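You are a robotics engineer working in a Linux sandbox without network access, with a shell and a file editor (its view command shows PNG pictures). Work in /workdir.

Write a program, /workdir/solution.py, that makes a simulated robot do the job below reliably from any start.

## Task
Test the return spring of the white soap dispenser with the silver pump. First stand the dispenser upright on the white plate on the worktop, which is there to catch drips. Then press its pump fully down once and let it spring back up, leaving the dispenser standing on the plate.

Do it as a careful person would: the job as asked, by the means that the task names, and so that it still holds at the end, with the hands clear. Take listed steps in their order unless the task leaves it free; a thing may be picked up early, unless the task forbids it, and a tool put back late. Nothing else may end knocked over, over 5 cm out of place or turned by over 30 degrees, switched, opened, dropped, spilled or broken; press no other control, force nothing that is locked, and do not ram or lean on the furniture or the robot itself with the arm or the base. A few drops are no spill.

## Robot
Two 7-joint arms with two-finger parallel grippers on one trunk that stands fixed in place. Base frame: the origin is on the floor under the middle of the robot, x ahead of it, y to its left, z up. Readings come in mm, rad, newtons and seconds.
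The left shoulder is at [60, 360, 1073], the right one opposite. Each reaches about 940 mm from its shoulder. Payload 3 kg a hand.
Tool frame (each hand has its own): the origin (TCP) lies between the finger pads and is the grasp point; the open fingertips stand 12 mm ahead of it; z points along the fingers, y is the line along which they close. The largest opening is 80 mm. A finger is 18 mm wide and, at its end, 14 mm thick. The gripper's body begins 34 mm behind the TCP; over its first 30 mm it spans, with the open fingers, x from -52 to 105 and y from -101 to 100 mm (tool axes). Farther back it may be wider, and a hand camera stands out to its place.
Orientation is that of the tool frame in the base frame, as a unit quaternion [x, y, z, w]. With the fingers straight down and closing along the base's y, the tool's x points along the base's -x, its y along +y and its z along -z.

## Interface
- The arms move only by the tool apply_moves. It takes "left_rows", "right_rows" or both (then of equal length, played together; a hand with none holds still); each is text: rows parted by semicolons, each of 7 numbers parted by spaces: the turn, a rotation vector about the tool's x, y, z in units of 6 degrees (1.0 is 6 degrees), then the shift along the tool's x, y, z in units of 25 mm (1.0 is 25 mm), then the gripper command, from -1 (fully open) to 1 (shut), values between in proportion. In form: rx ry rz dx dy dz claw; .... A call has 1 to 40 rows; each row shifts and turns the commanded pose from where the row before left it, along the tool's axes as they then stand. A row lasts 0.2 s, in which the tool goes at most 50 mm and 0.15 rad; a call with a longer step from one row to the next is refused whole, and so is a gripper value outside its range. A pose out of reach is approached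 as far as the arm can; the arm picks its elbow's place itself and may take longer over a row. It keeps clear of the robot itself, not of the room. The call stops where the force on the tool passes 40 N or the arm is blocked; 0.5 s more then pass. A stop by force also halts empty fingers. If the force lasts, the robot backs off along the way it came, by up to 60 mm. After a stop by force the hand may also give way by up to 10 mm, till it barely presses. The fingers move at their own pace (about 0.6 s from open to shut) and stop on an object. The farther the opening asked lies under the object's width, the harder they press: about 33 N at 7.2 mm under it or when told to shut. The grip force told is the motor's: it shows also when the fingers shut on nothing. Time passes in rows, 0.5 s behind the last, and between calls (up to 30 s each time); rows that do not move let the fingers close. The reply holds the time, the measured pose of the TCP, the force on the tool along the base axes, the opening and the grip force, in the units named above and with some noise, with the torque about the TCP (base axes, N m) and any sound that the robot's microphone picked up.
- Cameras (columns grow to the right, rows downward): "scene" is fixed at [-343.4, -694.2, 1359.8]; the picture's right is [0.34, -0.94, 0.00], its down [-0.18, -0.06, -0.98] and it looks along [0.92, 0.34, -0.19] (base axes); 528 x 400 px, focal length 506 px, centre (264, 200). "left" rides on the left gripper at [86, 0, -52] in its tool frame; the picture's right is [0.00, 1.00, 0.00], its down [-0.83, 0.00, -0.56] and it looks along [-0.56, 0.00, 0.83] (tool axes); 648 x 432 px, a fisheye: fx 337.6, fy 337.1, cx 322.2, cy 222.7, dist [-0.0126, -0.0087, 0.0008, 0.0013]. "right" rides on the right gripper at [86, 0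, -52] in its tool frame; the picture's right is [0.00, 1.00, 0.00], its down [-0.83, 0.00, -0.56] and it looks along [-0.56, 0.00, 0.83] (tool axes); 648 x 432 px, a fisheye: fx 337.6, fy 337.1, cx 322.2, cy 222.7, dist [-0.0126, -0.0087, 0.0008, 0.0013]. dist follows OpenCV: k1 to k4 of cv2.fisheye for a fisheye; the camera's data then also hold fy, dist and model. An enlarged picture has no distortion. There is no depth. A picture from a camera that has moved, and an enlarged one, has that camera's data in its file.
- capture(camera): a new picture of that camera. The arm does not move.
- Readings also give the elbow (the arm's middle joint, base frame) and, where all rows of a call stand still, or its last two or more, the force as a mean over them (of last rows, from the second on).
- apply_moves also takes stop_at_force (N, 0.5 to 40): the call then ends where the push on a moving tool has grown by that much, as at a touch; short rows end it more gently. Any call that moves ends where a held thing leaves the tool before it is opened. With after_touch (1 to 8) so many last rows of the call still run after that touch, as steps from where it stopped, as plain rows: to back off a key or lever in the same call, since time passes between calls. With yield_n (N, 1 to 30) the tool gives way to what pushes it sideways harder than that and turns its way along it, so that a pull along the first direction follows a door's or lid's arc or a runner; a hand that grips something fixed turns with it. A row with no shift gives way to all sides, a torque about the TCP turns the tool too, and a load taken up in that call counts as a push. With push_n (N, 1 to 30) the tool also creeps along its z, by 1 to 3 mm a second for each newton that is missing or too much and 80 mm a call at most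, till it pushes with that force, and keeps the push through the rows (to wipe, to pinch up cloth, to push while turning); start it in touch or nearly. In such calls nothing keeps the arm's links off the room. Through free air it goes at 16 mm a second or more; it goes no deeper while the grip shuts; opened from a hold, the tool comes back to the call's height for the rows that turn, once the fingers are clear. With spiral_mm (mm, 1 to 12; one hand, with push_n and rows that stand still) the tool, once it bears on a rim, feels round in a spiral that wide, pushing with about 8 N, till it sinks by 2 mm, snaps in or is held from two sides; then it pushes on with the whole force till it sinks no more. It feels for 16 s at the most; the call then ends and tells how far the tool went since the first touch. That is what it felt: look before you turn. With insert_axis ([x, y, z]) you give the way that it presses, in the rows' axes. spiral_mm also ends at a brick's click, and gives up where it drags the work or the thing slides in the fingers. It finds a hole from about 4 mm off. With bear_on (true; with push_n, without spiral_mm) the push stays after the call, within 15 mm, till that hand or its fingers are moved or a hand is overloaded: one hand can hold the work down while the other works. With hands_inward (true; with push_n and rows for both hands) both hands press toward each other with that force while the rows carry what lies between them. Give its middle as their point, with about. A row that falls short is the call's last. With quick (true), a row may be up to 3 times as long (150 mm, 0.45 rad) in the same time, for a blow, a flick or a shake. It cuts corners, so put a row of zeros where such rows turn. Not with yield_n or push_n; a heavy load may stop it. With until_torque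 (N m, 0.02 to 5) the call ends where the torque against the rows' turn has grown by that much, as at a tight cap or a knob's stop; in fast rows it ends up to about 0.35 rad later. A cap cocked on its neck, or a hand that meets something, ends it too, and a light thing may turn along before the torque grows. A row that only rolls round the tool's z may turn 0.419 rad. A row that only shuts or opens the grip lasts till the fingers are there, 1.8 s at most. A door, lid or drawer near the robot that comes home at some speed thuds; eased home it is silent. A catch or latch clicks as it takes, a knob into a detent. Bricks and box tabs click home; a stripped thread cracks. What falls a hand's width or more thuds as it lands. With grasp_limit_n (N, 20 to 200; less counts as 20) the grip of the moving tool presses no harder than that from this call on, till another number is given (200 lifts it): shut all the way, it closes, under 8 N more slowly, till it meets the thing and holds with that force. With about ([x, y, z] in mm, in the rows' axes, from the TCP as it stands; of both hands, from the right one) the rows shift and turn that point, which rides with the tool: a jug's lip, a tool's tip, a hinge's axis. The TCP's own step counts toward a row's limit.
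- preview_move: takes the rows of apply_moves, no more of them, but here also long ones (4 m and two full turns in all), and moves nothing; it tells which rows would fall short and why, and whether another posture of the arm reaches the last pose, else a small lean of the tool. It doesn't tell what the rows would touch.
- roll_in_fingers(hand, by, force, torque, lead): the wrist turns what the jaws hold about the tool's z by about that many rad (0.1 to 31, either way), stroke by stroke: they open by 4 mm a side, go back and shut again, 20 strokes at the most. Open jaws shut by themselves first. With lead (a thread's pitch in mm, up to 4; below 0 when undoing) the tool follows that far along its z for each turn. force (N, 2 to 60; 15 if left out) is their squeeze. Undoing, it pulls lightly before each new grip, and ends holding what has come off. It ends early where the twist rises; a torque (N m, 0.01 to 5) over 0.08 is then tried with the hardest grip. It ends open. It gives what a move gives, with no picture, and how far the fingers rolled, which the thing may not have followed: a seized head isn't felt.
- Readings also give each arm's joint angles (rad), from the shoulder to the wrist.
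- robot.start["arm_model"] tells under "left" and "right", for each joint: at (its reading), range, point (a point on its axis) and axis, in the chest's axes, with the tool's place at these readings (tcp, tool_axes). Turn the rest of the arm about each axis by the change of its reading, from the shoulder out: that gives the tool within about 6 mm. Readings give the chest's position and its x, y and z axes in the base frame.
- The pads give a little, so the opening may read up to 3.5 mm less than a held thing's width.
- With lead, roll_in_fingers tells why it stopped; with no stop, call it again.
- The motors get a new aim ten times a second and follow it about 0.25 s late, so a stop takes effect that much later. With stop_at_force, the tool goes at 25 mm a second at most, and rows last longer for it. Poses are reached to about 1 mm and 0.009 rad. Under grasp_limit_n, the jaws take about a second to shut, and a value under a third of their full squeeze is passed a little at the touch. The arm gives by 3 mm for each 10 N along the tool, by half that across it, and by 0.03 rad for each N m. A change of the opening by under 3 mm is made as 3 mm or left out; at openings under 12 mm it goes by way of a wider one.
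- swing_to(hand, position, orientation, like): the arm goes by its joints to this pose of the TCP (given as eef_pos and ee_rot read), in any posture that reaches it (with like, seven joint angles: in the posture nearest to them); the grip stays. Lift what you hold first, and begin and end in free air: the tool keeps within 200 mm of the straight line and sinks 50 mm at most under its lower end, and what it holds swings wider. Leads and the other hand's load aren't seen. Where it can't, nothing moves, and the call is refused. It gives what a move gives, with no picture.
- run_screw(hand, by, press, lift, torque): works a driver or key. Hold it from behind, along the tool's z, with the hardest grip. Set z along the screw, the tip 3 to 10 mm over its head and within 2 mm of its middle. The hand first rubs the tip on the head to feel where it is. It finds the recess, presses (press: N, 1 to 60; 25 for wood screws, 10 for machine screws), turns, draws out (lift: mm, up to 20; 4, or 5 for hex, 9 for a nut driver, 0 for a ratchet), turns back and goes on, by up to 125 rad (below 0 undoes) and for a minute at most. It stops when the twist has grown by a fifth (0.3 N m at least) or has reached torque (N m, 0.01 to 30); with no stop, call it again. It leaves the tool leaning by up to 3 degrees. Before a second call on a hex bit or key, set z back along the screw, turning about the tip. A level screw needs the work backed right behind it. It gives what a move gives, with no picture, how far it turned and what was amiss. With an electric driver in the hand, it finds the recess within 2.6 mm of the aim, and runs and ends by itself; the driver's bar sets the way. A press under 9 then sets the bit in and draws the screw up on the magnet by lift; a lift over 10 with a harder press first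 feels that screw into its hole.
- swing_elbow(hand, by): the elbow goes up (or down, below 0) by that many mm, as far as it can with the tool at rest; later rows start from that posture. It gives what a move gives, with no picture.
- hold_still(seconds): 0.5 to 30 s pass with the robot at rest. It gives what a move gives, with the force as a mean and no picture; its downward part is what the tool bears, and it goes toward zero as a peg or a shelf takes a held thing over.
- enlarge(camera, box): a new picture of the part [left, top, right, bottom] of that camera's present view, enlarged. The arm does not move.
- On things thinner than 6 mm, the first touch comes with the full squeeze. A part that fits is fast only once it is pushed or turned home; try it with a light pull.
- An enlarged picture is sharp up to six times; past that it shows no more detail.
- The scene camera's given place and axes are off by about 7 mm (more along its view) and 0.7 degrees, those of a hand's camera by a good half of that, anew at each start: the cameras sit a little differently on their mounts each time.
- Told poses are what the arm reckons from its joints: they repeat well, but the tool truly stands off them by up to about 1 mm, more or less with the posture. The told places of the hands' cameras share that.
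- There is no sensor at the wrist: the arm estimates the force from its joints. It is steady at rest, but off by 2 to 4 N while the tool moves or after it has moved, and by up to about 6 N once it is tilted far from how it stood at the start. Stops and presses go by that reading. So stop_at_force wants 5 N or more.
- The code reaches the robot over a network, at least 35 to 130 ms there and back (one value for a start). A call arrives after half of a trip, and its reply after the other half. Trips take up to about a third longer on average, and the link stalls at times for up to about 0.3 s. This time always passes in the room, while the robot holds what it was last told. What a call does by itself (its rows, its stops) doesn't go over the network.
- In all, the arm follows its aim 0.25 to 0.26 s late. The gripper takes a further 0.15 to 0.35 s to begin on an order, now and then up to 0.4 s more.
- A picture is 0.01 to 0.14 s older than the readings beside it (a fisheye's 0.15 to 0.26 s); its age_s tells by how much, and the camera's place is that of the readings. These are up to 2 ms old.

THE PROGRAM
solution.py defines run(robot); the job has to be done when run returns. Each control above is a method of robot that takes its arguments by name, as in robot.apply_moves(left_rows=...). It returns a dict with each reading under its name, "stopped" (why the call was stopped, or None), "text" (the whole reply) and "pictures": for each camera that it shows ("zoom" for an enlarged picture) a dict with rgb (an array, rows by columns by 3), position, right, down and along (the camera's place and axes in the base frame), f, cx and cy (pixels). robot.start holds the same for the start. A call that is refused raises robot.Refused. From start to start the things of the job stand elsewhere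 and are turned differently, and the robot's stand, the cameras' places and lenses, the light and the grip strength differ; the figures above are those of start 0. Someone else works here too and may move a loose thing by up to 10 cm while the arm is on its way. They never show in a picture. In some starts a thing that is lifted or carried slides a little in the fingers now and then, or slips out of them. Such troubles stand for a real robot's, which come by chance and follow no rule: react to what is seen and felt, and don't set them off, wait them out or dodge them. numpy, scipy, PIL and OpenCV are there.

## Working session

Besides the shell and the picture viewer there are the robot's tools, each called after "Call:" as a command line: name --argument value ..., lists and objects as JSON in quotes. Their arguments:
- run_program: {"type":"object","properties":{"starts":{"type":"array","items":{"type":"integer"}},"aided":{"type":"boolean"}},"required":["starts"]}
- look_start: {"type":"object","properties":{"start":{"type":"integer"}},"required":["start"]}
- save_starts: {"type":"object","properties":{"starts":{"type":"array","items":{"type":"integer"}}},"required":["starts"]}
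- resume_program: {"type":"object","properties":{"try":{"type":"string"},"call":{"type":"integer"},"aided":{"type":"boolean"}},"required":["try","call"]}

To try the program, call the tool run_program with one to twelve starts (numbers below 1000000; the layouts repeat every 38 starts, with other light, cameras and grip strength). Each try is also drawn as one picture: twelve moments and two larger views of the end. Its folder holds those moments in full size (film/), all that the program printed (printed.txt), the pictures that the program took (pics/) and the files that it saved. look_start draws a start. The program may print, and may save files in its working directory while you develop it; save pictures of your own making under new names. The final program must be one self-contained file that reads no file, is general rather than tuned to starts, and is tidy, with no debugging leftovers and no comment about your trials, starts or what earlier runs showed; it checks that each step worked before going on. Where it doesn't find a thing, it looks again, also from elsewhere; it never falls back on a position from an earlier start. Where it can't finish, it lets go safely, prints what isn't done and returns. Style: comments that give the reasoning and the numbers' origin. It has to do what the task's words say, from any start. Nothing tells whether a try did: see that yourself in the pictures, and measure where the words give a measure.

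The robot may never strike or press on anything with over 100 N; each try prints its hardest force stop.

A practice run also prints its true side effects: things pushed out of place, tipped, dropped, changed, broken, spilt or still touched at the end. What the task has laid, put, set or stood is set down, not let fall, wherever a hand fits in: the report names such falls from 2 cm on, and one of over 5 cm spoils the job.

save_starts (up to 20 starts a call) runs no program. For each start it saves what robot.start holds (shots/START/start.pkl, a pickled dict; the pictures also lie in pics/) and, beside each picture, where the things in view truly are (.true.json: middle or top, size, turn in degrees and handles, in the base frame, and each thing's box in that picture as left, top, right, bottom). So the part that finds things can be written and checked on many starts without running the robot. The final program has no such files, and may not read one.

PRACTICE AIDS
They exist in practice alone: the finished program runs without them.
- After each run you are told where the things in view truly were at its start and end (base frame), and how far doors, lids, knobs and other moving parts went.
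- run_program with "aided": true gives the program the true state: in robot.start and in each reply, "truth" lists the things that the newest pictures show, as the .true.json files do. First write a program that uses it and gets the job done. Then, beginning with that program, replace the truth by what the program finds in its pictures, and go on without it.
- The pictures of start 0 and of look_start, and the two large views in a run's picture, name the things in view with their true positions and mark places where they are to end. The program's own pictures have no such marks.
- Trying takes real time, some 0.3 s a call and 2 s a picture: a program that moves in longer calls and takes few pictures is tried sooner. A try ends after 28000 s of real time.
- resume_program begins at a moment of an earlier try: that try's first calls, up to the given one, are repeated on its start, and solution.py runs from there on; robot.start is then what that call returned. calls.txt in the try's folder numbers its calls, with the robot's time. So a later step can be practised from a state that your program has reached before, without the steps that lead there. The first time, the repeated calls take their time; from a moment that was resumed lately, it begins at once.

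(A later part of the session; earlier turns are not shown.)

Call:
run_program --starts '[28,29,30,31,32,33,34,35,36,37]'

```text
start 28: the program ran to its end; ended at 198 s after 130 calls; force stops 0; side effects: none; picture: runs/025_start28/film.png
truly, at the start (base frame, mm): soap dispenser middle [699.0, -671.0, 974.0], turned 143.0 degrees; side plate middle [667.0, 351.0, 919.0], turned -71.0 degrees; soap pump middle [706.0, -661.0, 1067.0], slid to -0.0 (shut 0.0, open 13.0); hob power key middle [610.0, -378.0, 916.0], slid to -0.0 (shut 0.0, open 2.0); hob plus key middle [610.0, -318.0, 916.0], slid to -0.0 (shut 0.0, open 2.0)
truly, at the end (base frame, mm): soap dispenser middle [666.0, 351.0, 981.0], turned 161.0 degrees; side plate middle [667.0, 351.0, 919.0], turned -70.0 degrees; soap pump middle [670.0, 362.0, 1074.0], slid to -0.0 (shut 0.0, open 13.0)
truly, parts that move: soap pump slides from 0 (shut) to 13 (open) mm: -0 at the start, -0 to 13 on the way, -0 at the end; hob power key slides from 0 (shut) to 2 (open) mm: -0 at the start, -0 to -0 on the way, -0 at the end; hob plus key slides from 0 (shut) to 2 (open) mm: -0 at the start, -0 to -0 on the way, -0 at the end; kettle lid turns from 0 (shut) to 80 (open) degrees: -0 at the start, -0 to -0 on the way, -0 at the end; cutlery drawer slides from 0 (shut) to 404 (open) mm: 0 at the start, 0 to 0 on the way, 0 at the end; hob minus key slides from 0 (shut) to 2 (open) mm: -0 at the start, -0 to -0 on the way, -0 at the end; oven temperature dial turns from 0 (shut) to 250 (open) degrees: 0 at the start, 0 to 0 on the way, 0 at the end; left browning dial turns from 0 (shut) to 180 (open) degrees: 60 at the start, 60 to 60 on the way, 60 at the end
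Done: the dispenser stands on the plate; its pump was pressed fully once and sprang back.

start 29: the program ran to its end; ended at 268 s after 168 calls; force stops 0; side effects: none; picture: runs/025_start29/film.png
truly, at the start (base frame, mm): soap dispenser middle [782.0, -674.0, 974.0], turned -147.0 degrees; side plate middle [657.0, 381.0, 919.0], turned 0.0 degrees; soap pump middle [776.0, -664.0, 1067.0], slid to -0.0 (shut 0.0, open 13.0); front left ring key middle [610.0, -48.0, 916.0], slid to -0.0 (shut 0.0, open 2.0); front right ring key middle [610.0, -98.0, 916.0], slid to -0.0 (shut 0.0, open 2.0); back left ring key middle [610.0, -148.0, 916.0], slid to -0.0 (shut 0.0, open 2.0); back right ring key middle [610.0, -198.0, 916.0], slid to -0.0 (shut 0.0, open 2.0)
truly, at the end (base frame, mm): soap dispenser middle [661.0, 379.0, 981.0], turned -113.0 degrees; side plate middle [657.0, 381.0, 919.0], turned 0.0 degrees; soap pump middle [650.0, 384.0, 1074.0], slid to -0.0 (shut 0.0, open 13.0)
truly, parts that move: soap pump slides from 0 (shut) to 13 (open) mm: -0 at the start, -0 to 13 on the way, -0 at the end; front left ring key slides from 0 (shut) to 2 (open) mm: -0 at the start, -0 to -0 on the way, -0 at the end; front right ring key slides from 0 (shut) to 2 (open) mm: -0 at the start, -0 to -0 on the way, -0 at the end; back left ring key slides from 0 (shut) to 2 (open) mm: -0 at the start, -0 to -0 on the way, -0 at the end; back right ring key slides from 0 (shut) to 2 (open) mm: -0 at the start, -0 to -0 on the way, -0 at the end; microwave power dial turns from 0 (shut) to 120 (open) degrees: 120 at the start, 120 to 120 on the way, 120 at the end; kettle lid turns from 0 (shut) to 80 (open) degrees: -0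 at the start, -0 to -0 on the way, -0 at the end; microwave time dial turns from 0 (shut) to 240 (open) degrees: 0 at the start, 0 to 0 on the way, 0 at the end
Done: the dispenser stands on the plate; its pump was pressed fully once and sprang back.

start 30: the program ran to its end; ended at 419 s after 275 calls; force stops 0; side effects: none; picture: runs/025_start30/film.png
truly, at the start (base frame, mm): soap dispenser middle [896.0, -28.0, 974.0], turned 27.0 degrees; side plate middle [206.0, 786.0, 919.0], turned 52.0 degrees; soap pump middle [901.0, -38.0, 1067.0], slid to -0.0 (shut 0.0, open 13.0); front right ring key middle [465.0, 397.0, 916.0], slid to -0.0 (shut 0.0, open 2.0); back left ring key middle [501.0, 362.0, 916.0], slid to -0.0 (shut 0.0, open 2.0); front left ring key middle [430.0, 433.0, 916.0], slid to -0.0 (shut 0.0, open 2.0); back right ring key middle [536.0, 327.0, 916.0], slid to -0.0 (shut 0.0, open 2.0); hob minus key middle [593.0, 270.0, 916.0], slid to -0.0 (shut 0.0, open 2.0); hob plus key middle [621.0, 242.0, 916.0], slid to -0.0 (shut 0.0, open 2.0); left grease filter middle [574.0, 599.0, 1655.0], turned to 0.0 degrees (shut 0.0, open 75.0); hob power key middle [663.0, 199.0, 916.0], slid to -0.0 (shut 0.0, open 2.0)
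truly, at the end (base frame, mm): soap dispenser middle [205.0, 787.0, 981.0], turned 112.0 degrees; side plate middle [207.0, 786.0, 919.0], turned 52.0 degrees; soap pump middle [216.0, 791.0, 1074.0], slid to -0.0 (shut 0.0, open 13.0); front left ring key middle [430.0, 433.0, 916.0], slid to -0.0 (shut 0.0, open 2.0); front right ring key middle [465.0, 397.0, 916.0], slid to -0.0 (shut 0.0, open 2.0); back left ring key middle [501.0, 362.0, 916.0], slid to -0.0 (shut 0.0, open 2.0); back right ring key middle [536.0, 327.0, 916.0], slid to -0.0 (shut 0.0, open 2.0)
truly, parts that move: soap pump slides from 0 (shut) to 13 (open) mm: -0 at the start, -0 to 13 on the way, -0 at the end; front right ring key slides from 0 (shut) to 2 (open) mm: -0 at the start, -0 to -0 on the way, -0 at the end; back left ring key slides from 0 (shut) to 2 (open) mm: -0 at the start, -0 to -0 on the way, -0 at the end; front left ring key slides from 0 (shut) to 2 (open) mm: -0 at the start, -0 to -0 on the way, -0 at the end; back right ring key slides from 0 (shut) to 2 (open) mm: -0 at the start, -0 to -0 on the way, -0 at the end; hob minus key slides from 0 (shut) to 2 (open) mm: -0 at the start, -0 to -0 on the way, -0 at the end; hob plus key slides from 0 (shut) to 2 (open) mm: -0 at the start, -0 to -0 on the way, -0 at the end; left grease filter turns from 0 (shut) to 75 (open) degrees: 0 at the start, 0 to 0 on the way, 0 at the end
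Done: the dispenser stands on the plate; its pump was pressed fully once and sprang back.

start 31: the program ran to its end; ended at 280 s after 172 calls; force stops 0; side effects: none; picture: runs/025_start31/film.png
truly, at the start (base frame, mm): soap dispenser middle [842.0, -71.0, 974.0], turned 139.0 degrees; side plate middle [257.0, 739.0, 919.0], turned 125.0 degrees; soap pump middle [850.0, -62.0, 1067.0], slid to -0.0 (shut 0.0, open 13.0); front left ring key middle [465.0, 397.0, 916.0], slid to -0.0 (shut 0.0, open 2.0); front right ring key middle [501.0, 362.0, 916.0], slid to -0.0 (shut 0.0, open 2.0); back left ring key middle [536.0, 327.0, 916.0], slid to -0.0 (shut 0.0, open 2.0); back right ring key middle [571.0, 291.0, 916.0], slid to -0.0 (shut 0.0, open 2.0)
truly, at the end (base frame, mm): soap dispenser middle [252.0, 739.0, 981.0], turned -143.0 degrees; side plate middle [257.0, 739.0, 919.0], turned 125.0 degrees; soap pump middle [244.0, 748.0, 1074.0], slid to -0.0 (shut 0.0, open 13.0); front left ring key middle [465.0, 397.0, 916.0], slid to -0.0 (shut 0.0, open 2.0); front right ring key middle [501.0, 362.0, 916.0], slid to -0.0 (shut 0.0, open 2.0); back left ring key middle [536.0, 327.0, 916.0], slid to -0.0 (shut 0.0, open 2.0); back right ring key middle [571.0, 291.0, 916.0], slid to -0.0 (shut 0.0, open 2.0)
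truly, parts that move: soap pump slides from 0 (shut) to 13 (open) mm: -0 at the start, -0 to 13 on the way, -0 at the end; front left ring key slides from 0 (shut) to 2 (open) mm: -0 at the start, -0 to -0 on the way, -0 at the end; front right ring key slides from 0 (shut) to 2 (open) mm: -0 at the start, -0 to -0 on the way, -0 at the end; back left ring key slides from 0 (shut) to 2 (open) mm: -0 at the start, -0 to -0 on the way, -0 at the end; back right ring key slides from 0 (shut) to 2 (open) mm: -0 at the start, -0 to -0 on the way, -0 at the end; microwave power dial turns from 0 (shut) to 120 (open) degrees: 120 at the start, 120 to 120 on the way, 120 at the end; kettle lid turns from 0 (shut) to 80 (open) degrees: -0 at the start, -0 to -0 on the way, -0 at the end; microwave time dial turns from 0 (shut) to 240 (open) degrees: 0 at the start, 0 to 0 on the way, 0 at the end
Done: the dispenser stands on the plate; its pump was pressed fully once and sprang back.

start 32: the program ran to its end; ended at 198 s after 123 calls; force stops 0; side effects: none; picture: runs/025_start32/film.png
truly, at the start (base frame, mm): soap dispenser middle [907.0, 24.0, 974.0], turned 133.0 degrees; side plate middle [243.0, 561.0, 919.0], turned 128.0 degrees; soap pump middle [915.0, 32.0, 1067.0], slid to -0.0 (shut 0.0, open 13.0); front left ring key middle [501.0, 362.0, 916.0], slid to -0.0 (shut 0.0, open 2.0); front right ring key middle [536.0, 327.0, 916.0], slid to -0.0 (shut 0.0, open 2.0)
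truly, at the end (base frame, mm): soap dispenser middle [240.0, 560.0, 981.0], turned -171.0 degrees; side plate middle [243.0, 561.0, 919.0], turned 128.0 degrees; soap pump middle [238.0, 572.0, 1074.0], slid to -0.0 (shut 0.0, open 13.0); front left ring key middle [501.0, 362.0, 916.0], slid to -0.0 (shut 0.0, open 2.0); front right ring key middle [536.0, 327.0, 916.0], slid to -0.0 (shut 0.0, open 2.0); back left ring key middle [571.0, 291.0, 916.0], slid to -0.0 (shut 0.0, open 2.0)
truly, parts that move: soap pump slides from 0 (shut) to 13 (open) mm: -0 at the start, -0 to 13 on the way, -0 at the end; front left ring key slides from 0 (shut) to 2 (open) mm: -0 at the start, -0 to -0 on the way, -0 at the end; front right ring key slides from 0 (shut) to 2 (open) mm: -0 at the start, -0 to -0 on the way, -0 at the end; kettle lid turns from 0 (shut) to 80 (open) degrees: -0 at the start, -0 to -0 on the way, -0 at the end; kettle drawer slides from 0 (shut) to 404 (open) mm: 0 at the start, 0 to 0 on the way, 0 at the end; back left ring key slides from 0 (shut) to 2 (open) mm: -0 at the start, -0 to -0 on the way, -0 at the end; hob power key slides from 0 (shut) to 2 (open) mm: -0 at the start, -0 to -0 on the way, -0 at the end; hob plus key slides from 0 (shut) to 2 (open) mm: -0 at the start, -0 to -0 on the way, -0 at the end
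Done: the dispenser stands on the plate; its pump was pressed fully once and sprang back.

start 33: the program ran to its end; ended at 173 s after 116 calls; force stops 0; side effects: none; picture: runs/025_start33/film.png
truly, at the start (base frame, mm): soap dispenser middle [808.0, 121.0, 974.0], turned 63.0 degrees; side plate middle [282.0, 678.0, 919.0], turned 153.0 degrees; soap pump middle [819.0, 116.0, 1067.0], slid to -0.0 (shut 0.0, open 13.0); front left ring key middle [430.0, 433.0, 916.0], slid to -0.0 (shut 0.0, open 2.0); front right ring key middle [465.0, 398.0, 916.0], slid to -0.0 (shut 0.0, open 2.0); back left ring key middle [500.0, 362.0, 916.0], slid to -0.0 (shut 0.0, open 2.0); back right ring key middle [536.0, 327.0, 916.0], slid to -0.0 (shut 0.0, open 2.0)
truly, at the end (base frame, mm): soap dispenser middle [276.0, 676.0, 981.0], turned 121.0 degrees; side plate middle [282.0, 678.0, 919.0], turned 153.0 degrees; soap pump middle [286.0, 682.0, 1074.0], slid to -0.0 (shut 0.0, open 13.0); front left ring key middle [430.0, 433.0, 916.0], slid to -0.0 (shut 0.0, open 2.0); front right ring key middle [465.0, 398.0, 916.0], slid to -0.0 (shut 0.0, open 2.0); back left ring key middle [500.0, 362.0, 916.0], slid to -0.0 (shut 0.0, open 2.0); back right ring key middle [536.0, 327.0, 916.0], slid to -0.0 (shut 0.0, open 2.0)
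truly, parts that move: soap pump slides from 0 (shut) to 13 (open) mm: -0 at the start, -0 to 13 on the way, -0 at the end; front left ring key slides from 0 (shut) to 2 (open) mm: -0 at the start, -0 to -0 on the way, -0 at the end; front right ring key slides from 0 (shut) to 2 (open) mm: -0 at the start, -0 to -0 on the way, -0 at the end; back left ring key slides from 0 (shut) to 2 (open) mm: -0 at the start, -0 to -0 on the way, -0 at the end; back right ring key slides from 0 (shut) to 2 (open) mm: -0 at the start, -0 to -0 on the way, -0 at the end; microwave power dial turns from 0 (shut) to 120 (open) degrees: 120 at the start, 120 to 120 on the way, 120 at the end; kettle lid turns from 0 (shut) to 80 (open) degrees: -0 at the start, -0 to -0 on the way, -0 at the end; hob minus key slides from 0 (shut) to 2 (open) mm: -0 at the start, -0 to -0 on the way, -0 at the end
Done: the dispenser stands on the plate; its pump was pressed fully once and sprang back.

start 34: the program ran to its end; ended at 176 s after 121 calls; force stops 0; side effects: none; picture: runs/025_start34/film.png
truly, at the start (base frame, mm): soap dispenser middle [835.0, 63.0, 974.0], turned 14.0 degrees; side plate middle [336.0, 689.0, 919.0], turned 31.0 degrees; soap pump middle [838.0, 51.0, 1067.0], slid to -0.0 (shut 0.0, open 13.0); front left ring key middle [501.0, 433.0, 916.0], slid to -0.0 (shut 0.0, open 2.0); front right ring key middle [536.0, 397.0, 916.0], slid to -0.0 (shut 0.0, open 2.0); back left ring key middle [571.0, 362.0, 916.0], slid to -0.0 (shut 0.0, open 2.0); back right ring key middle [607.0, 327.0, 916.0], slid to -0.0 (shut 0.0, open 2.0)
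truly, at the end (base frame, mm): soap dispenser middle [333.0, 685.0, 981.0], turned 95.0 degrees; side plate middle [336.0, 689.0, 919.0], turned 31.0 degrees; soap pump middle [345.0, 686.0, 1074.0], slid to -0.0 (shut 0.0, open 13.0); front left ring key middle [501.0, 433.0, 916.0], slid to -0.0 (shut 0.0, open 2.0); front right ring key middle [536.0, 397.0, 916.0], slid to -0.0 (shut 0.0, open 2.0); back left ring key middle [571.0, 362.0, 916.0], slid to -0.0 (shut 0.0, open 2.0)
truly, parts that move: soap pump slides from 0 (shut) to 13 (open) mm: -0 at the start, -0 to 13 on the way, -0 at the end; front left ring key slides from 0 (shut) to 2 (open) mm: -0 at the start, -0 to -0 on the way, -0 at the end; front right ring key slides from 0 (shut) to 2 (open) mm: -0 at the start, -0 to -0 on the way, -0 at the end; back left ring key slides from 0 (shut) to 2 (open) mm: -0 at the start, -0 to -0 on the way, -0 at the end; back right ring key slides from 0 (shut) to 2 (open) mm: -0 at the start, -0 to -0 on the way, -0 at the end; kettle lid turns from 0 (shut) to 80 (open) degrees: -0 at the start, -0 to -0 on the way, -0 at the end; hob minus key slides from 0 (shut) to 2 (open) mm: -0 at the start, -0 to -0 on the way, -0 at the end; hob plus key slides from 0 (shut) to 2 (open) mm: -0 at the start, -0 to -0 on the way, -0 at the end
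Done: the dispenser stands on the plate; its pump was pressed fully once and sprang back.

start 35: the program ran to its end; ended at 188 s after 133 calls; force stops 0; side effects: none; picture: runs/025_start35/film.png
truly, at the start (base frame, mm): soap dispenser middle [527.0, -593.0, 974.0], turned -154.0 degrees; side plate middle [646.0, 366.0, 919.0], turned -9.0 degrees; soap pump middle [522.0, -582.0, 1067.0], slid to -0.0 (shut 0.0, open 13.0)
truly, at the end (base frame, mm): soap dispenser middle [646.0, 364.0, 981.0], turned 161.0 degrees; side plate middle [646.0, 366.0, 919.0], turned -9.0 degrees; soap pump middle [650.0, 375.0, 1074.0], slid to -0.0 (shut 0.0, open 13.0)
truly, parts that move: soap pump slides from 0 (shut) to 13 (open) mm: -0 at the start, -0 to 13 on the way, -0 at the end; kettle lid turns from 0 (shut) to 80 (open) degrees: -0 at the start, -0 to -0 on the way, -0 at the end; microwave time dial turns from 0 (shut) to 240 (open) degrees: 0 at the start, 0 to 0 on the way, 0 at the end; hob power key slides from 0 (shut) to 2 (open) mm: -0 at the start, -0 to -0 on the way, -0 at the end; cutlery drawer slides from 0 (shut) to 404 (open) mm: 0 at the start, 0 to 0 on the way, 0 at the end; left browning dial turns from 0 (shut) to 180 (open) degrees: 60 at the start, 60 to 60 on the way, 60 at the end; right browning dial turns from 0 (shut) to 180 (open) degrees: 60 at the start, 60 to 60 on the way, 60 at the end; left toaster cancel key slides from 0 (shut) to 2 (open) mm: -0 at the start, -0 to -0 on the way, -0 at the end
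Done: the dispenser stands on the plate; its pump was pressed fully once and sprang back.

start 36: the program ran to its end; ended at 317 s after 191 calls; force stops 0; side effects: none; picture: runs/025_start36/film.png
truly, at the start (base frame, mm): soap dispenser middle [918.0, -127.0, 974.0], turned -53.0 degrees; side plate middle [152.0, 701.0, 919.0], turned -138.0 degrees; soap pump middle [908.0, -135.0, 1067.0], slid to -0.0 (shut 0.0, open 13.0); front left ring key middle [465.0, 397.0, 916.0], slid to -0.0 (shut 0.0, open 2.0); front right ring key middle [501.0, 362.0, 916.0], slid to -0.0 (shut 0.0, open 2.0); back left ring key middle [536.0, 327.0, 916.0], slid to -0.0 (shut 0.0, open 2.0); back right ring key middle [571.0, 291.0, 916.0], slid to -0.0 (shut 0.0, open 2.0)
truly, at the end (base frame, mm): soap dispenser middle [155.0, 698.0, 981.0], turned -40.0 degrees; side plate middle [152.0, 701.0, 919.0], turned -137.0 degrees; soap pump middle [147.0, 689.0, 1074.0], slid to -0.0 (shut 0.0, open 13.0); front left ring key middle [465.0, 397.0, 916.0], slid to -0.0 (shut 0.0, open 2.0); front right ring key middle [501.0, 362.0, 916.0], slid to -0.0 (shut 0.0, open 2.0); back left ring key middle [536.0, 327.0, 916.0], slid to -0.0 (shut 0.0, open 2.0); back right ring key middle [571.0, 291.0, 916.0], slid to -0.0 (shut 0.0, open 2.0)
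truly, parts that move: soap pump slides from 0 (shut) to 13 (open) mm: -0 at the start, -0 to 13 on the way, -0 at the end; front left ring key slides from 0 (shut) to 2 (open) mm: -0 at the start, -0 to -0 on the way, -0 at the end; front right ring key slides from 0 (shut) to 2 (open) mm: -0 at the start, -0 to -0 on the way, -0 at the end; back left ring key slides from 0 (shut) to 2 (open) mm: -0 at the start, -0 to -0 on the way, -0 at the end; back right ring key slides from 0 (shut) to 2 (open) mm: -0 at the start, -0 to -0 on the way, -0 at the end; microwave power dial turns from 0 (shut) to 120 (open) degrees: 120 at the start, 120 to 120 on the way, 120 at the end; kettle lid turns from 0 (shut) to 80 (open) degrees: -0 at the start, -0 to -0 on the way, -0 at the end; hob power key slides from 0 (shut) to 2 (open) mm: -0 at the start, -0 to -0 on the way, -0 at the end
Done: the dispenser stands on the plate; its pump was pressed fully once and sprang back.

start 37: the program ran to its end; ended at 202 s after 136 calls; force stops 0; side effects: none; picture: runs/025_start37/film.png
truly, at the start (base frame, mm): soap dispenser middle [688.0, -658.0, 974.0], turned -135.0 degrees; side plate middle [573.0, 390.0, 919.0], turned -8.0 degrees; soap pump middle [680.0, -650.0, 1067.0], slid to -0.0 (shut 0.0, open 13.0); front left ring key middle [610.0, -48.0, 916.0], slid to -0.0 (shut 0.0, open 2.0); front right ring key middle [610.0, -98.0, 916.0], slid to -0.0 (shut 0.0, open 2.0); back left ring key middle [610.0, -148.0, 916.0], slid to -0.0 (shut 0.0, open 2.0); back right ring key middle [610.0, -198.0, 916.0], slid to -0.0 (shut 0.0, open 2.0)
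truly, at the end (base frame, mm): soap dispenser middle [573.0, 391.0, 981.0], turned -105.0 degrees; side plate middle [573.0, 390.0, 919.0], turned -8.0 degrees; soap pump middle [561.0, 394.0, 1074.0], slid to -0.0 (shut 0.0, open 13.0)
truly, parts that move: soap pump slides from 0 (shut) to 13 (open) mm: -0 at the start, -0 to 13 on the way, -0 at the end; front left ring key slides from 0 (shut) to 2 (open) mm: -0 at the start, -0 to -0 on the way, -0 at the end; front right ring key slides from 0 (shut) to 2 (open) mm: -0 at the start, -0 to -0 on the way, -0 at the end; back left ring key slides from 0 (shut) to 2 (open) mm: -0 at the start, -0 to -0 on the way, -0 at the end; back right ring key slides from 0 (shut) to 2 (open) mm: -0 at the start, -0 to -0 on the way, -0 at the end; kettle lid turns from 0 (shut) to 80 (open) degrees: -0 at the start, -0 to -0 on the way, -0 at the end; hob power key slides from 0 (shut) to 2 (open) mm: -0 at the start, -0 to -0 on the way, -0 at the end; hob minus key slides from 0 (shut) to 2 (open) mm: -0 at the start, -0 to -0 on the way, -0 at the end
Done: the dispenser stands on the plate; its pump was pressed fully once and sprang back.
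```

```bash
cd /workdir; ls; cmp solution.py /tmp/final_v1.py && echo same; wc -l solution.py; ls runs | tail -15; for s in 29 30 31 36; do echo == $s; cat runs/025_start$s/printed.txt; ls runs/025_start$s; done
```

```text
dev
pics
runs
shots
solution.py
src
src_old
start0
summ.py
same
1251 solution.py
023_start163
023_start172
023_start177
023_start192
024_start78
025_start28
025_start29
025_start30
025_start31
025_start32
025_start33
025_start34
025_start35
025_start36
025_start37
== 29
Done: the dispenser stands on the plate; its pump was pressed fully once and sprang back.
calls.txt
film
film.png
pics
printed.txt
solution.py
== 30
Done: the dispenser stands on the plate; its pump was pressed fully once and sprang back.
calls.txt
film
film.png
pics
printed.txt
solution.py
== 31
Done: the dispenser stands on the plate; its pump was pressed fully once and sprang back.
calls.txt
film
film.png
pics
printed.txt
solution.py
== 36
Done: the dispenser stands on the plate; its pump was pressed fully once and sprang back.
calls.txt
film
film.png
pics
printed.txt
solution.py
```

View /workdir/runs/025_start30/film.png

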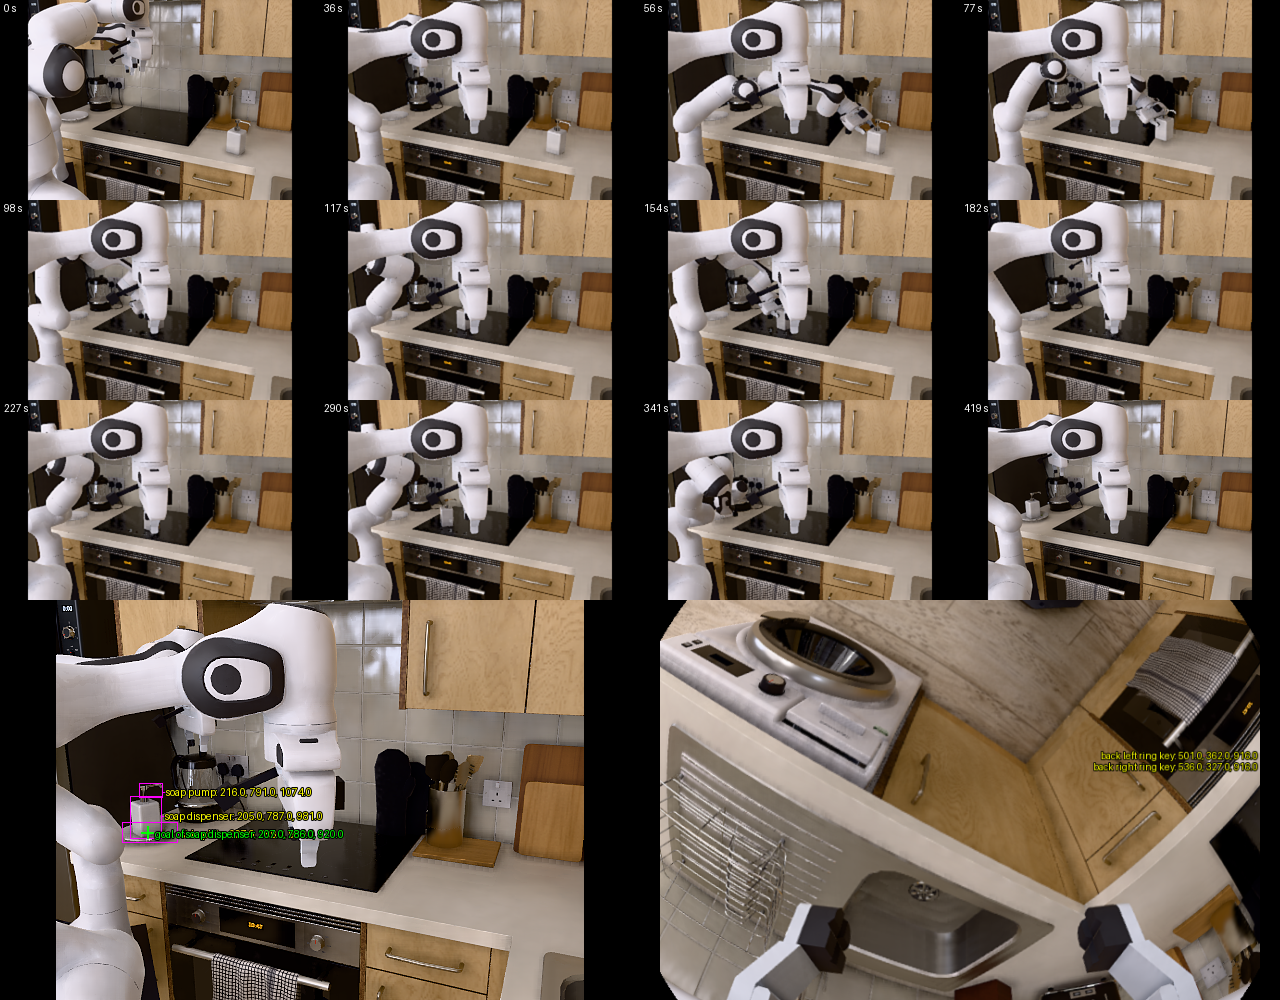

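```bash
cd /workdir; cut -c1-170 runs/025_start30/calls.txt | head -300
```

```text
1 4.1 s swing_to
2 6.6 s swing_to
3 9.5 s swing_to
4 9.6 s capture
5 13.9 s swing_to
6 17.6 s swing_to
7 17.7 s capture
8 18.4 s enlarge
9 22.1 s swing_to
10 26.7 s swing_to
11 26.8 s capture
12 26.8 s enlarge
13 35.6 s swing_to
14 38.3 s swing_to
15 40.6 s swing_to
16 40.7 s preview_move
17 40.8 s capture
18 45.2 s apply_moves
19 45.2 s capture
20 49.0 s apply_moves
21 49.0 s capture
22 52.8 s apply_moves
23 52.8 s capture
24 55.8 s apply_moves
25 55.9 s capture
26 59.0 s apply_moves
27 61.2 s apply_moves
28 61.3 s capture
29 62.4 s apply_moves
30 62.4 s capture
31 64.2 s apply_moves
32 64.3 s capture
33 66.8 s apply_moves
34 66.9 s capture
35 69.5 s apply_moves
36 69.5 s capture
37 72.1 s apply_moves
38 72.1 s capture
39 74.7 s apply_moves
40 74.8 s capture
41 77.3 s apply_moves
42 77.4 s capture
43 80.0 s apply_moves
44 80.0 s capture
45 82.6 s apply_moves
46 82.7 s capture
47 85.2 s apply_moves
48 85.3 s capture
49 87.9 s apply_moves
50 87.9 s capture
51 90.5 s apply_moves
52 90.6 s capture
53 93.2 s apply_moves
54 93.2 s capture
55 95.8 s apply_moves
56 95.8 s capture
57 98.4 s apply_moves
58 98.5 s capture
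59 101.0 s apply_moves
60 101.1 s capture
61 103.7 s apply_moves
62 103.7 s capture
63 103.8 s preview_move
64 105.6 s apply_moves
65 107.6 s apply_moves
66 110.0 s apply_moves
67 112.1 s apply_moves
68 114.4 s swing_to
69 117.4 s swing_to
70 117.5 s capture
71 121.4 s swing_to
72 124.3 s swing_to
73 124.3 s capture
74 125.0 s enlarge
75 126.6 s swing_to
76 126.6 s capture
77 126.7 s enlarge
78 136.3 s swing_to
79 136.4 s preview_move
80 136.4 s capture
81 139.5 s apply_moves
82 139.5 s capture
83 142.6 s apply_moves
84 142.7 s capture
85 145.7 s apply_moves
86 145.7 s capture
87 148.8 s apply_moves
88 148.8 s capture
89 152.0 s apply_moves
90 154.2 s apply_moves
91 154.2 s capture
92 155.3 s apply_moves
93 155.3 s capture
94 156.7 s apply_moves
95 156.8 s capture
96 158.0 s apply_moves
97 158.0 s capture
98 160.6 s apply_moves
99 160.7 s capture
100 162.5 s apply_moves
101 162.6 s capture
102 162.6 s preview_move
103 163.6 s apply_moves
104 165.6 s apply_moves
105 168.0 s apply_moves
106 169.9 s apply_moves
107 171.9 s swing_to
108 175.1 s swing_to
109 175.1 s capture
110 179.6 s swing_to
111 181.8 s swing_to
112 181.9 s capture
113 182.5 s enlarge
114 184.3 s swing_to
115 184.3 s capture
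116 184.4 s enlarge
117 191.7 s swing_to
118 191.8 s preview_move
119 191.8 s capture
120 194.9 s apply_moves
121 194.9 s capture
122 197.9 s apply_moves
123 198.0 s capture
124 201.0 s apply_moves
125 201.1 s capture
126 204.1 s apply_moves
127 204.1 s capture
128 207.2 s apply_moves
129 209.4 s apply_moves
130 209.4 s capture
131 211.0 s apply_moves
132 211.1 s capture
133 212.5 s apply_moves
134 212.6 s capture
135 212.7 s preview_move
136 213.7 s apply_moves
137 215.7 s apply_moves
138 218.2 s apply_moves
139 220.2 s apply_moves
140 223.2 s swing_to
141 227.0 s swing_to
142 227.1 s capture
143 231.1 s swing_to
144 233.8 s swing_to
145 233.9 s capture
146 234.5 s enlarge
147 236.1 s swing_to
148 236.2 s capture
149 236.2 s enlarge
150 243.9 s swing_to
151 244.0 s preview_move
152 244.0 s capture
153 247.1 s apply_moves
154 247.1 s capture
155 250.2 s apply_moves
156 250.2 s capture
157 253.2 s apply_moves
158 253.3 s capture
159 256.2 s apply_moves
160 256.3 s capture
161 259.4 s apply_moves
162 261.4 s apply_moves
163 261.4 s capture
164 262.6 s apply_moves
165 262.6 s capture
166 264.2 s apply_moves
167 264.3 s capture
168 266.6 s apply_moves
169 266.7 s capture
170 269.1 s apply_moves
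171 269.1 s capture
172 271.5 s apply_moves
173 271.6 s capture
174 273.9 s apply_moves
175 274.0 s capture
176 276.4 s apply_moves
177 276.4 s capture
178 276.5 s preview_move
179 278.5 s apply_moves
180 280.5 s apply_moves
181 282.8 s apply_moves
182 285.0 s apply_moves
183 287.6 s swing_to
184 289.9 s swing_to
185 290.0 s capture
186 294.8 s swing_to
187 294.9 s capture
188 295.4 s enlarge
189 297.1 s swing_to
190 297.1 s capture
191 297.2 s enlarge
192 302.0 s swing_to
193 302.1 s preview_move
194 302.1 s capture
195 305.2 s apply_moves
196 305.3 s capture
197 308.3 s apply_moves
198 308.3 s capture
199 311.3 s apply_moves
200 311.3 s capture
201 314.3 s apply_moves
202 314.3 s capture
203 317.4 s apply_moves
204 319.7 s apply_moves
205 319.8 s capture
206 321.0 s apply_moves
207 321.0 s capture
208 322.6 s apply_moves
209 322.7 s capture
210 325.2 s apply_moves
211 325.3 s capture
212 327.9 s apply_moves
213 327.9 s capture
214 330.5 s apply_moves
215 330.6 s capture
216 333.1 s apply_moves
217 333.2 s capture
218 335.8 s apply_moves
219 335.8 s capture
220 338.6 s apply_moves
221 338.6 s capture
222 341.2 s apply_moves
223 341.3 s capture
224 344.1 s apply_moves
225 344.1 s capture
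226 346.7 s apply_moves
227 346.7 s capture
228 349.5 s apply_moves
229 349.6 s capture
230 349.6 s preview_move
231 349.7 s capture
232 352.8 s apply_moves
233 354.9 s apply_moves
234 357.3 s apply_moves
235 359.5 s apply_moves
236 363.1 s swing_to
237 363.1 s capture
238 365.4 s swing_to
239 365.5 s capture
240 366.1 s enlarge
241 370.4 s swing_to
242 370.4 s preview_move
243 370.5 s capture
244 373.8 s apply_moves
245 373.8 s capture
246 376.3 s apply_moves
247 378.7 s apply_moves
248 379.9 s apply_moves
249 381.1 s apply_moves
250 382.2 s apply_moves
251 383.4 s apply_moves
252 384.6 s apply_moves
253 385.7 s apply_moves
254 386.9 s apply_moves
255 388.1 s apply_moves
256 389.2 s apply_moves
257 390.4 s apply_moves
258 391.6 s apply_moves
259 392.7 s apply_moves
260 393.9 s apply_moves
261 395.0 s apply_moves
262 396.2 s apply_moves
263 397.4 s apply_moves
264 398.5 s apply_moves
265 399.7 s apply_moves
266 403.1 s apply_moves
267 405.0 s apply_moves
268 407.4 s apply_moves
269 407.4 s capture
270 411.4 s swing_to
271 411.5 s capture
272 413.9 s swing_to
273 413.9 s capture
274 414.5 s enlarge
275 419.2 s swing_to
```

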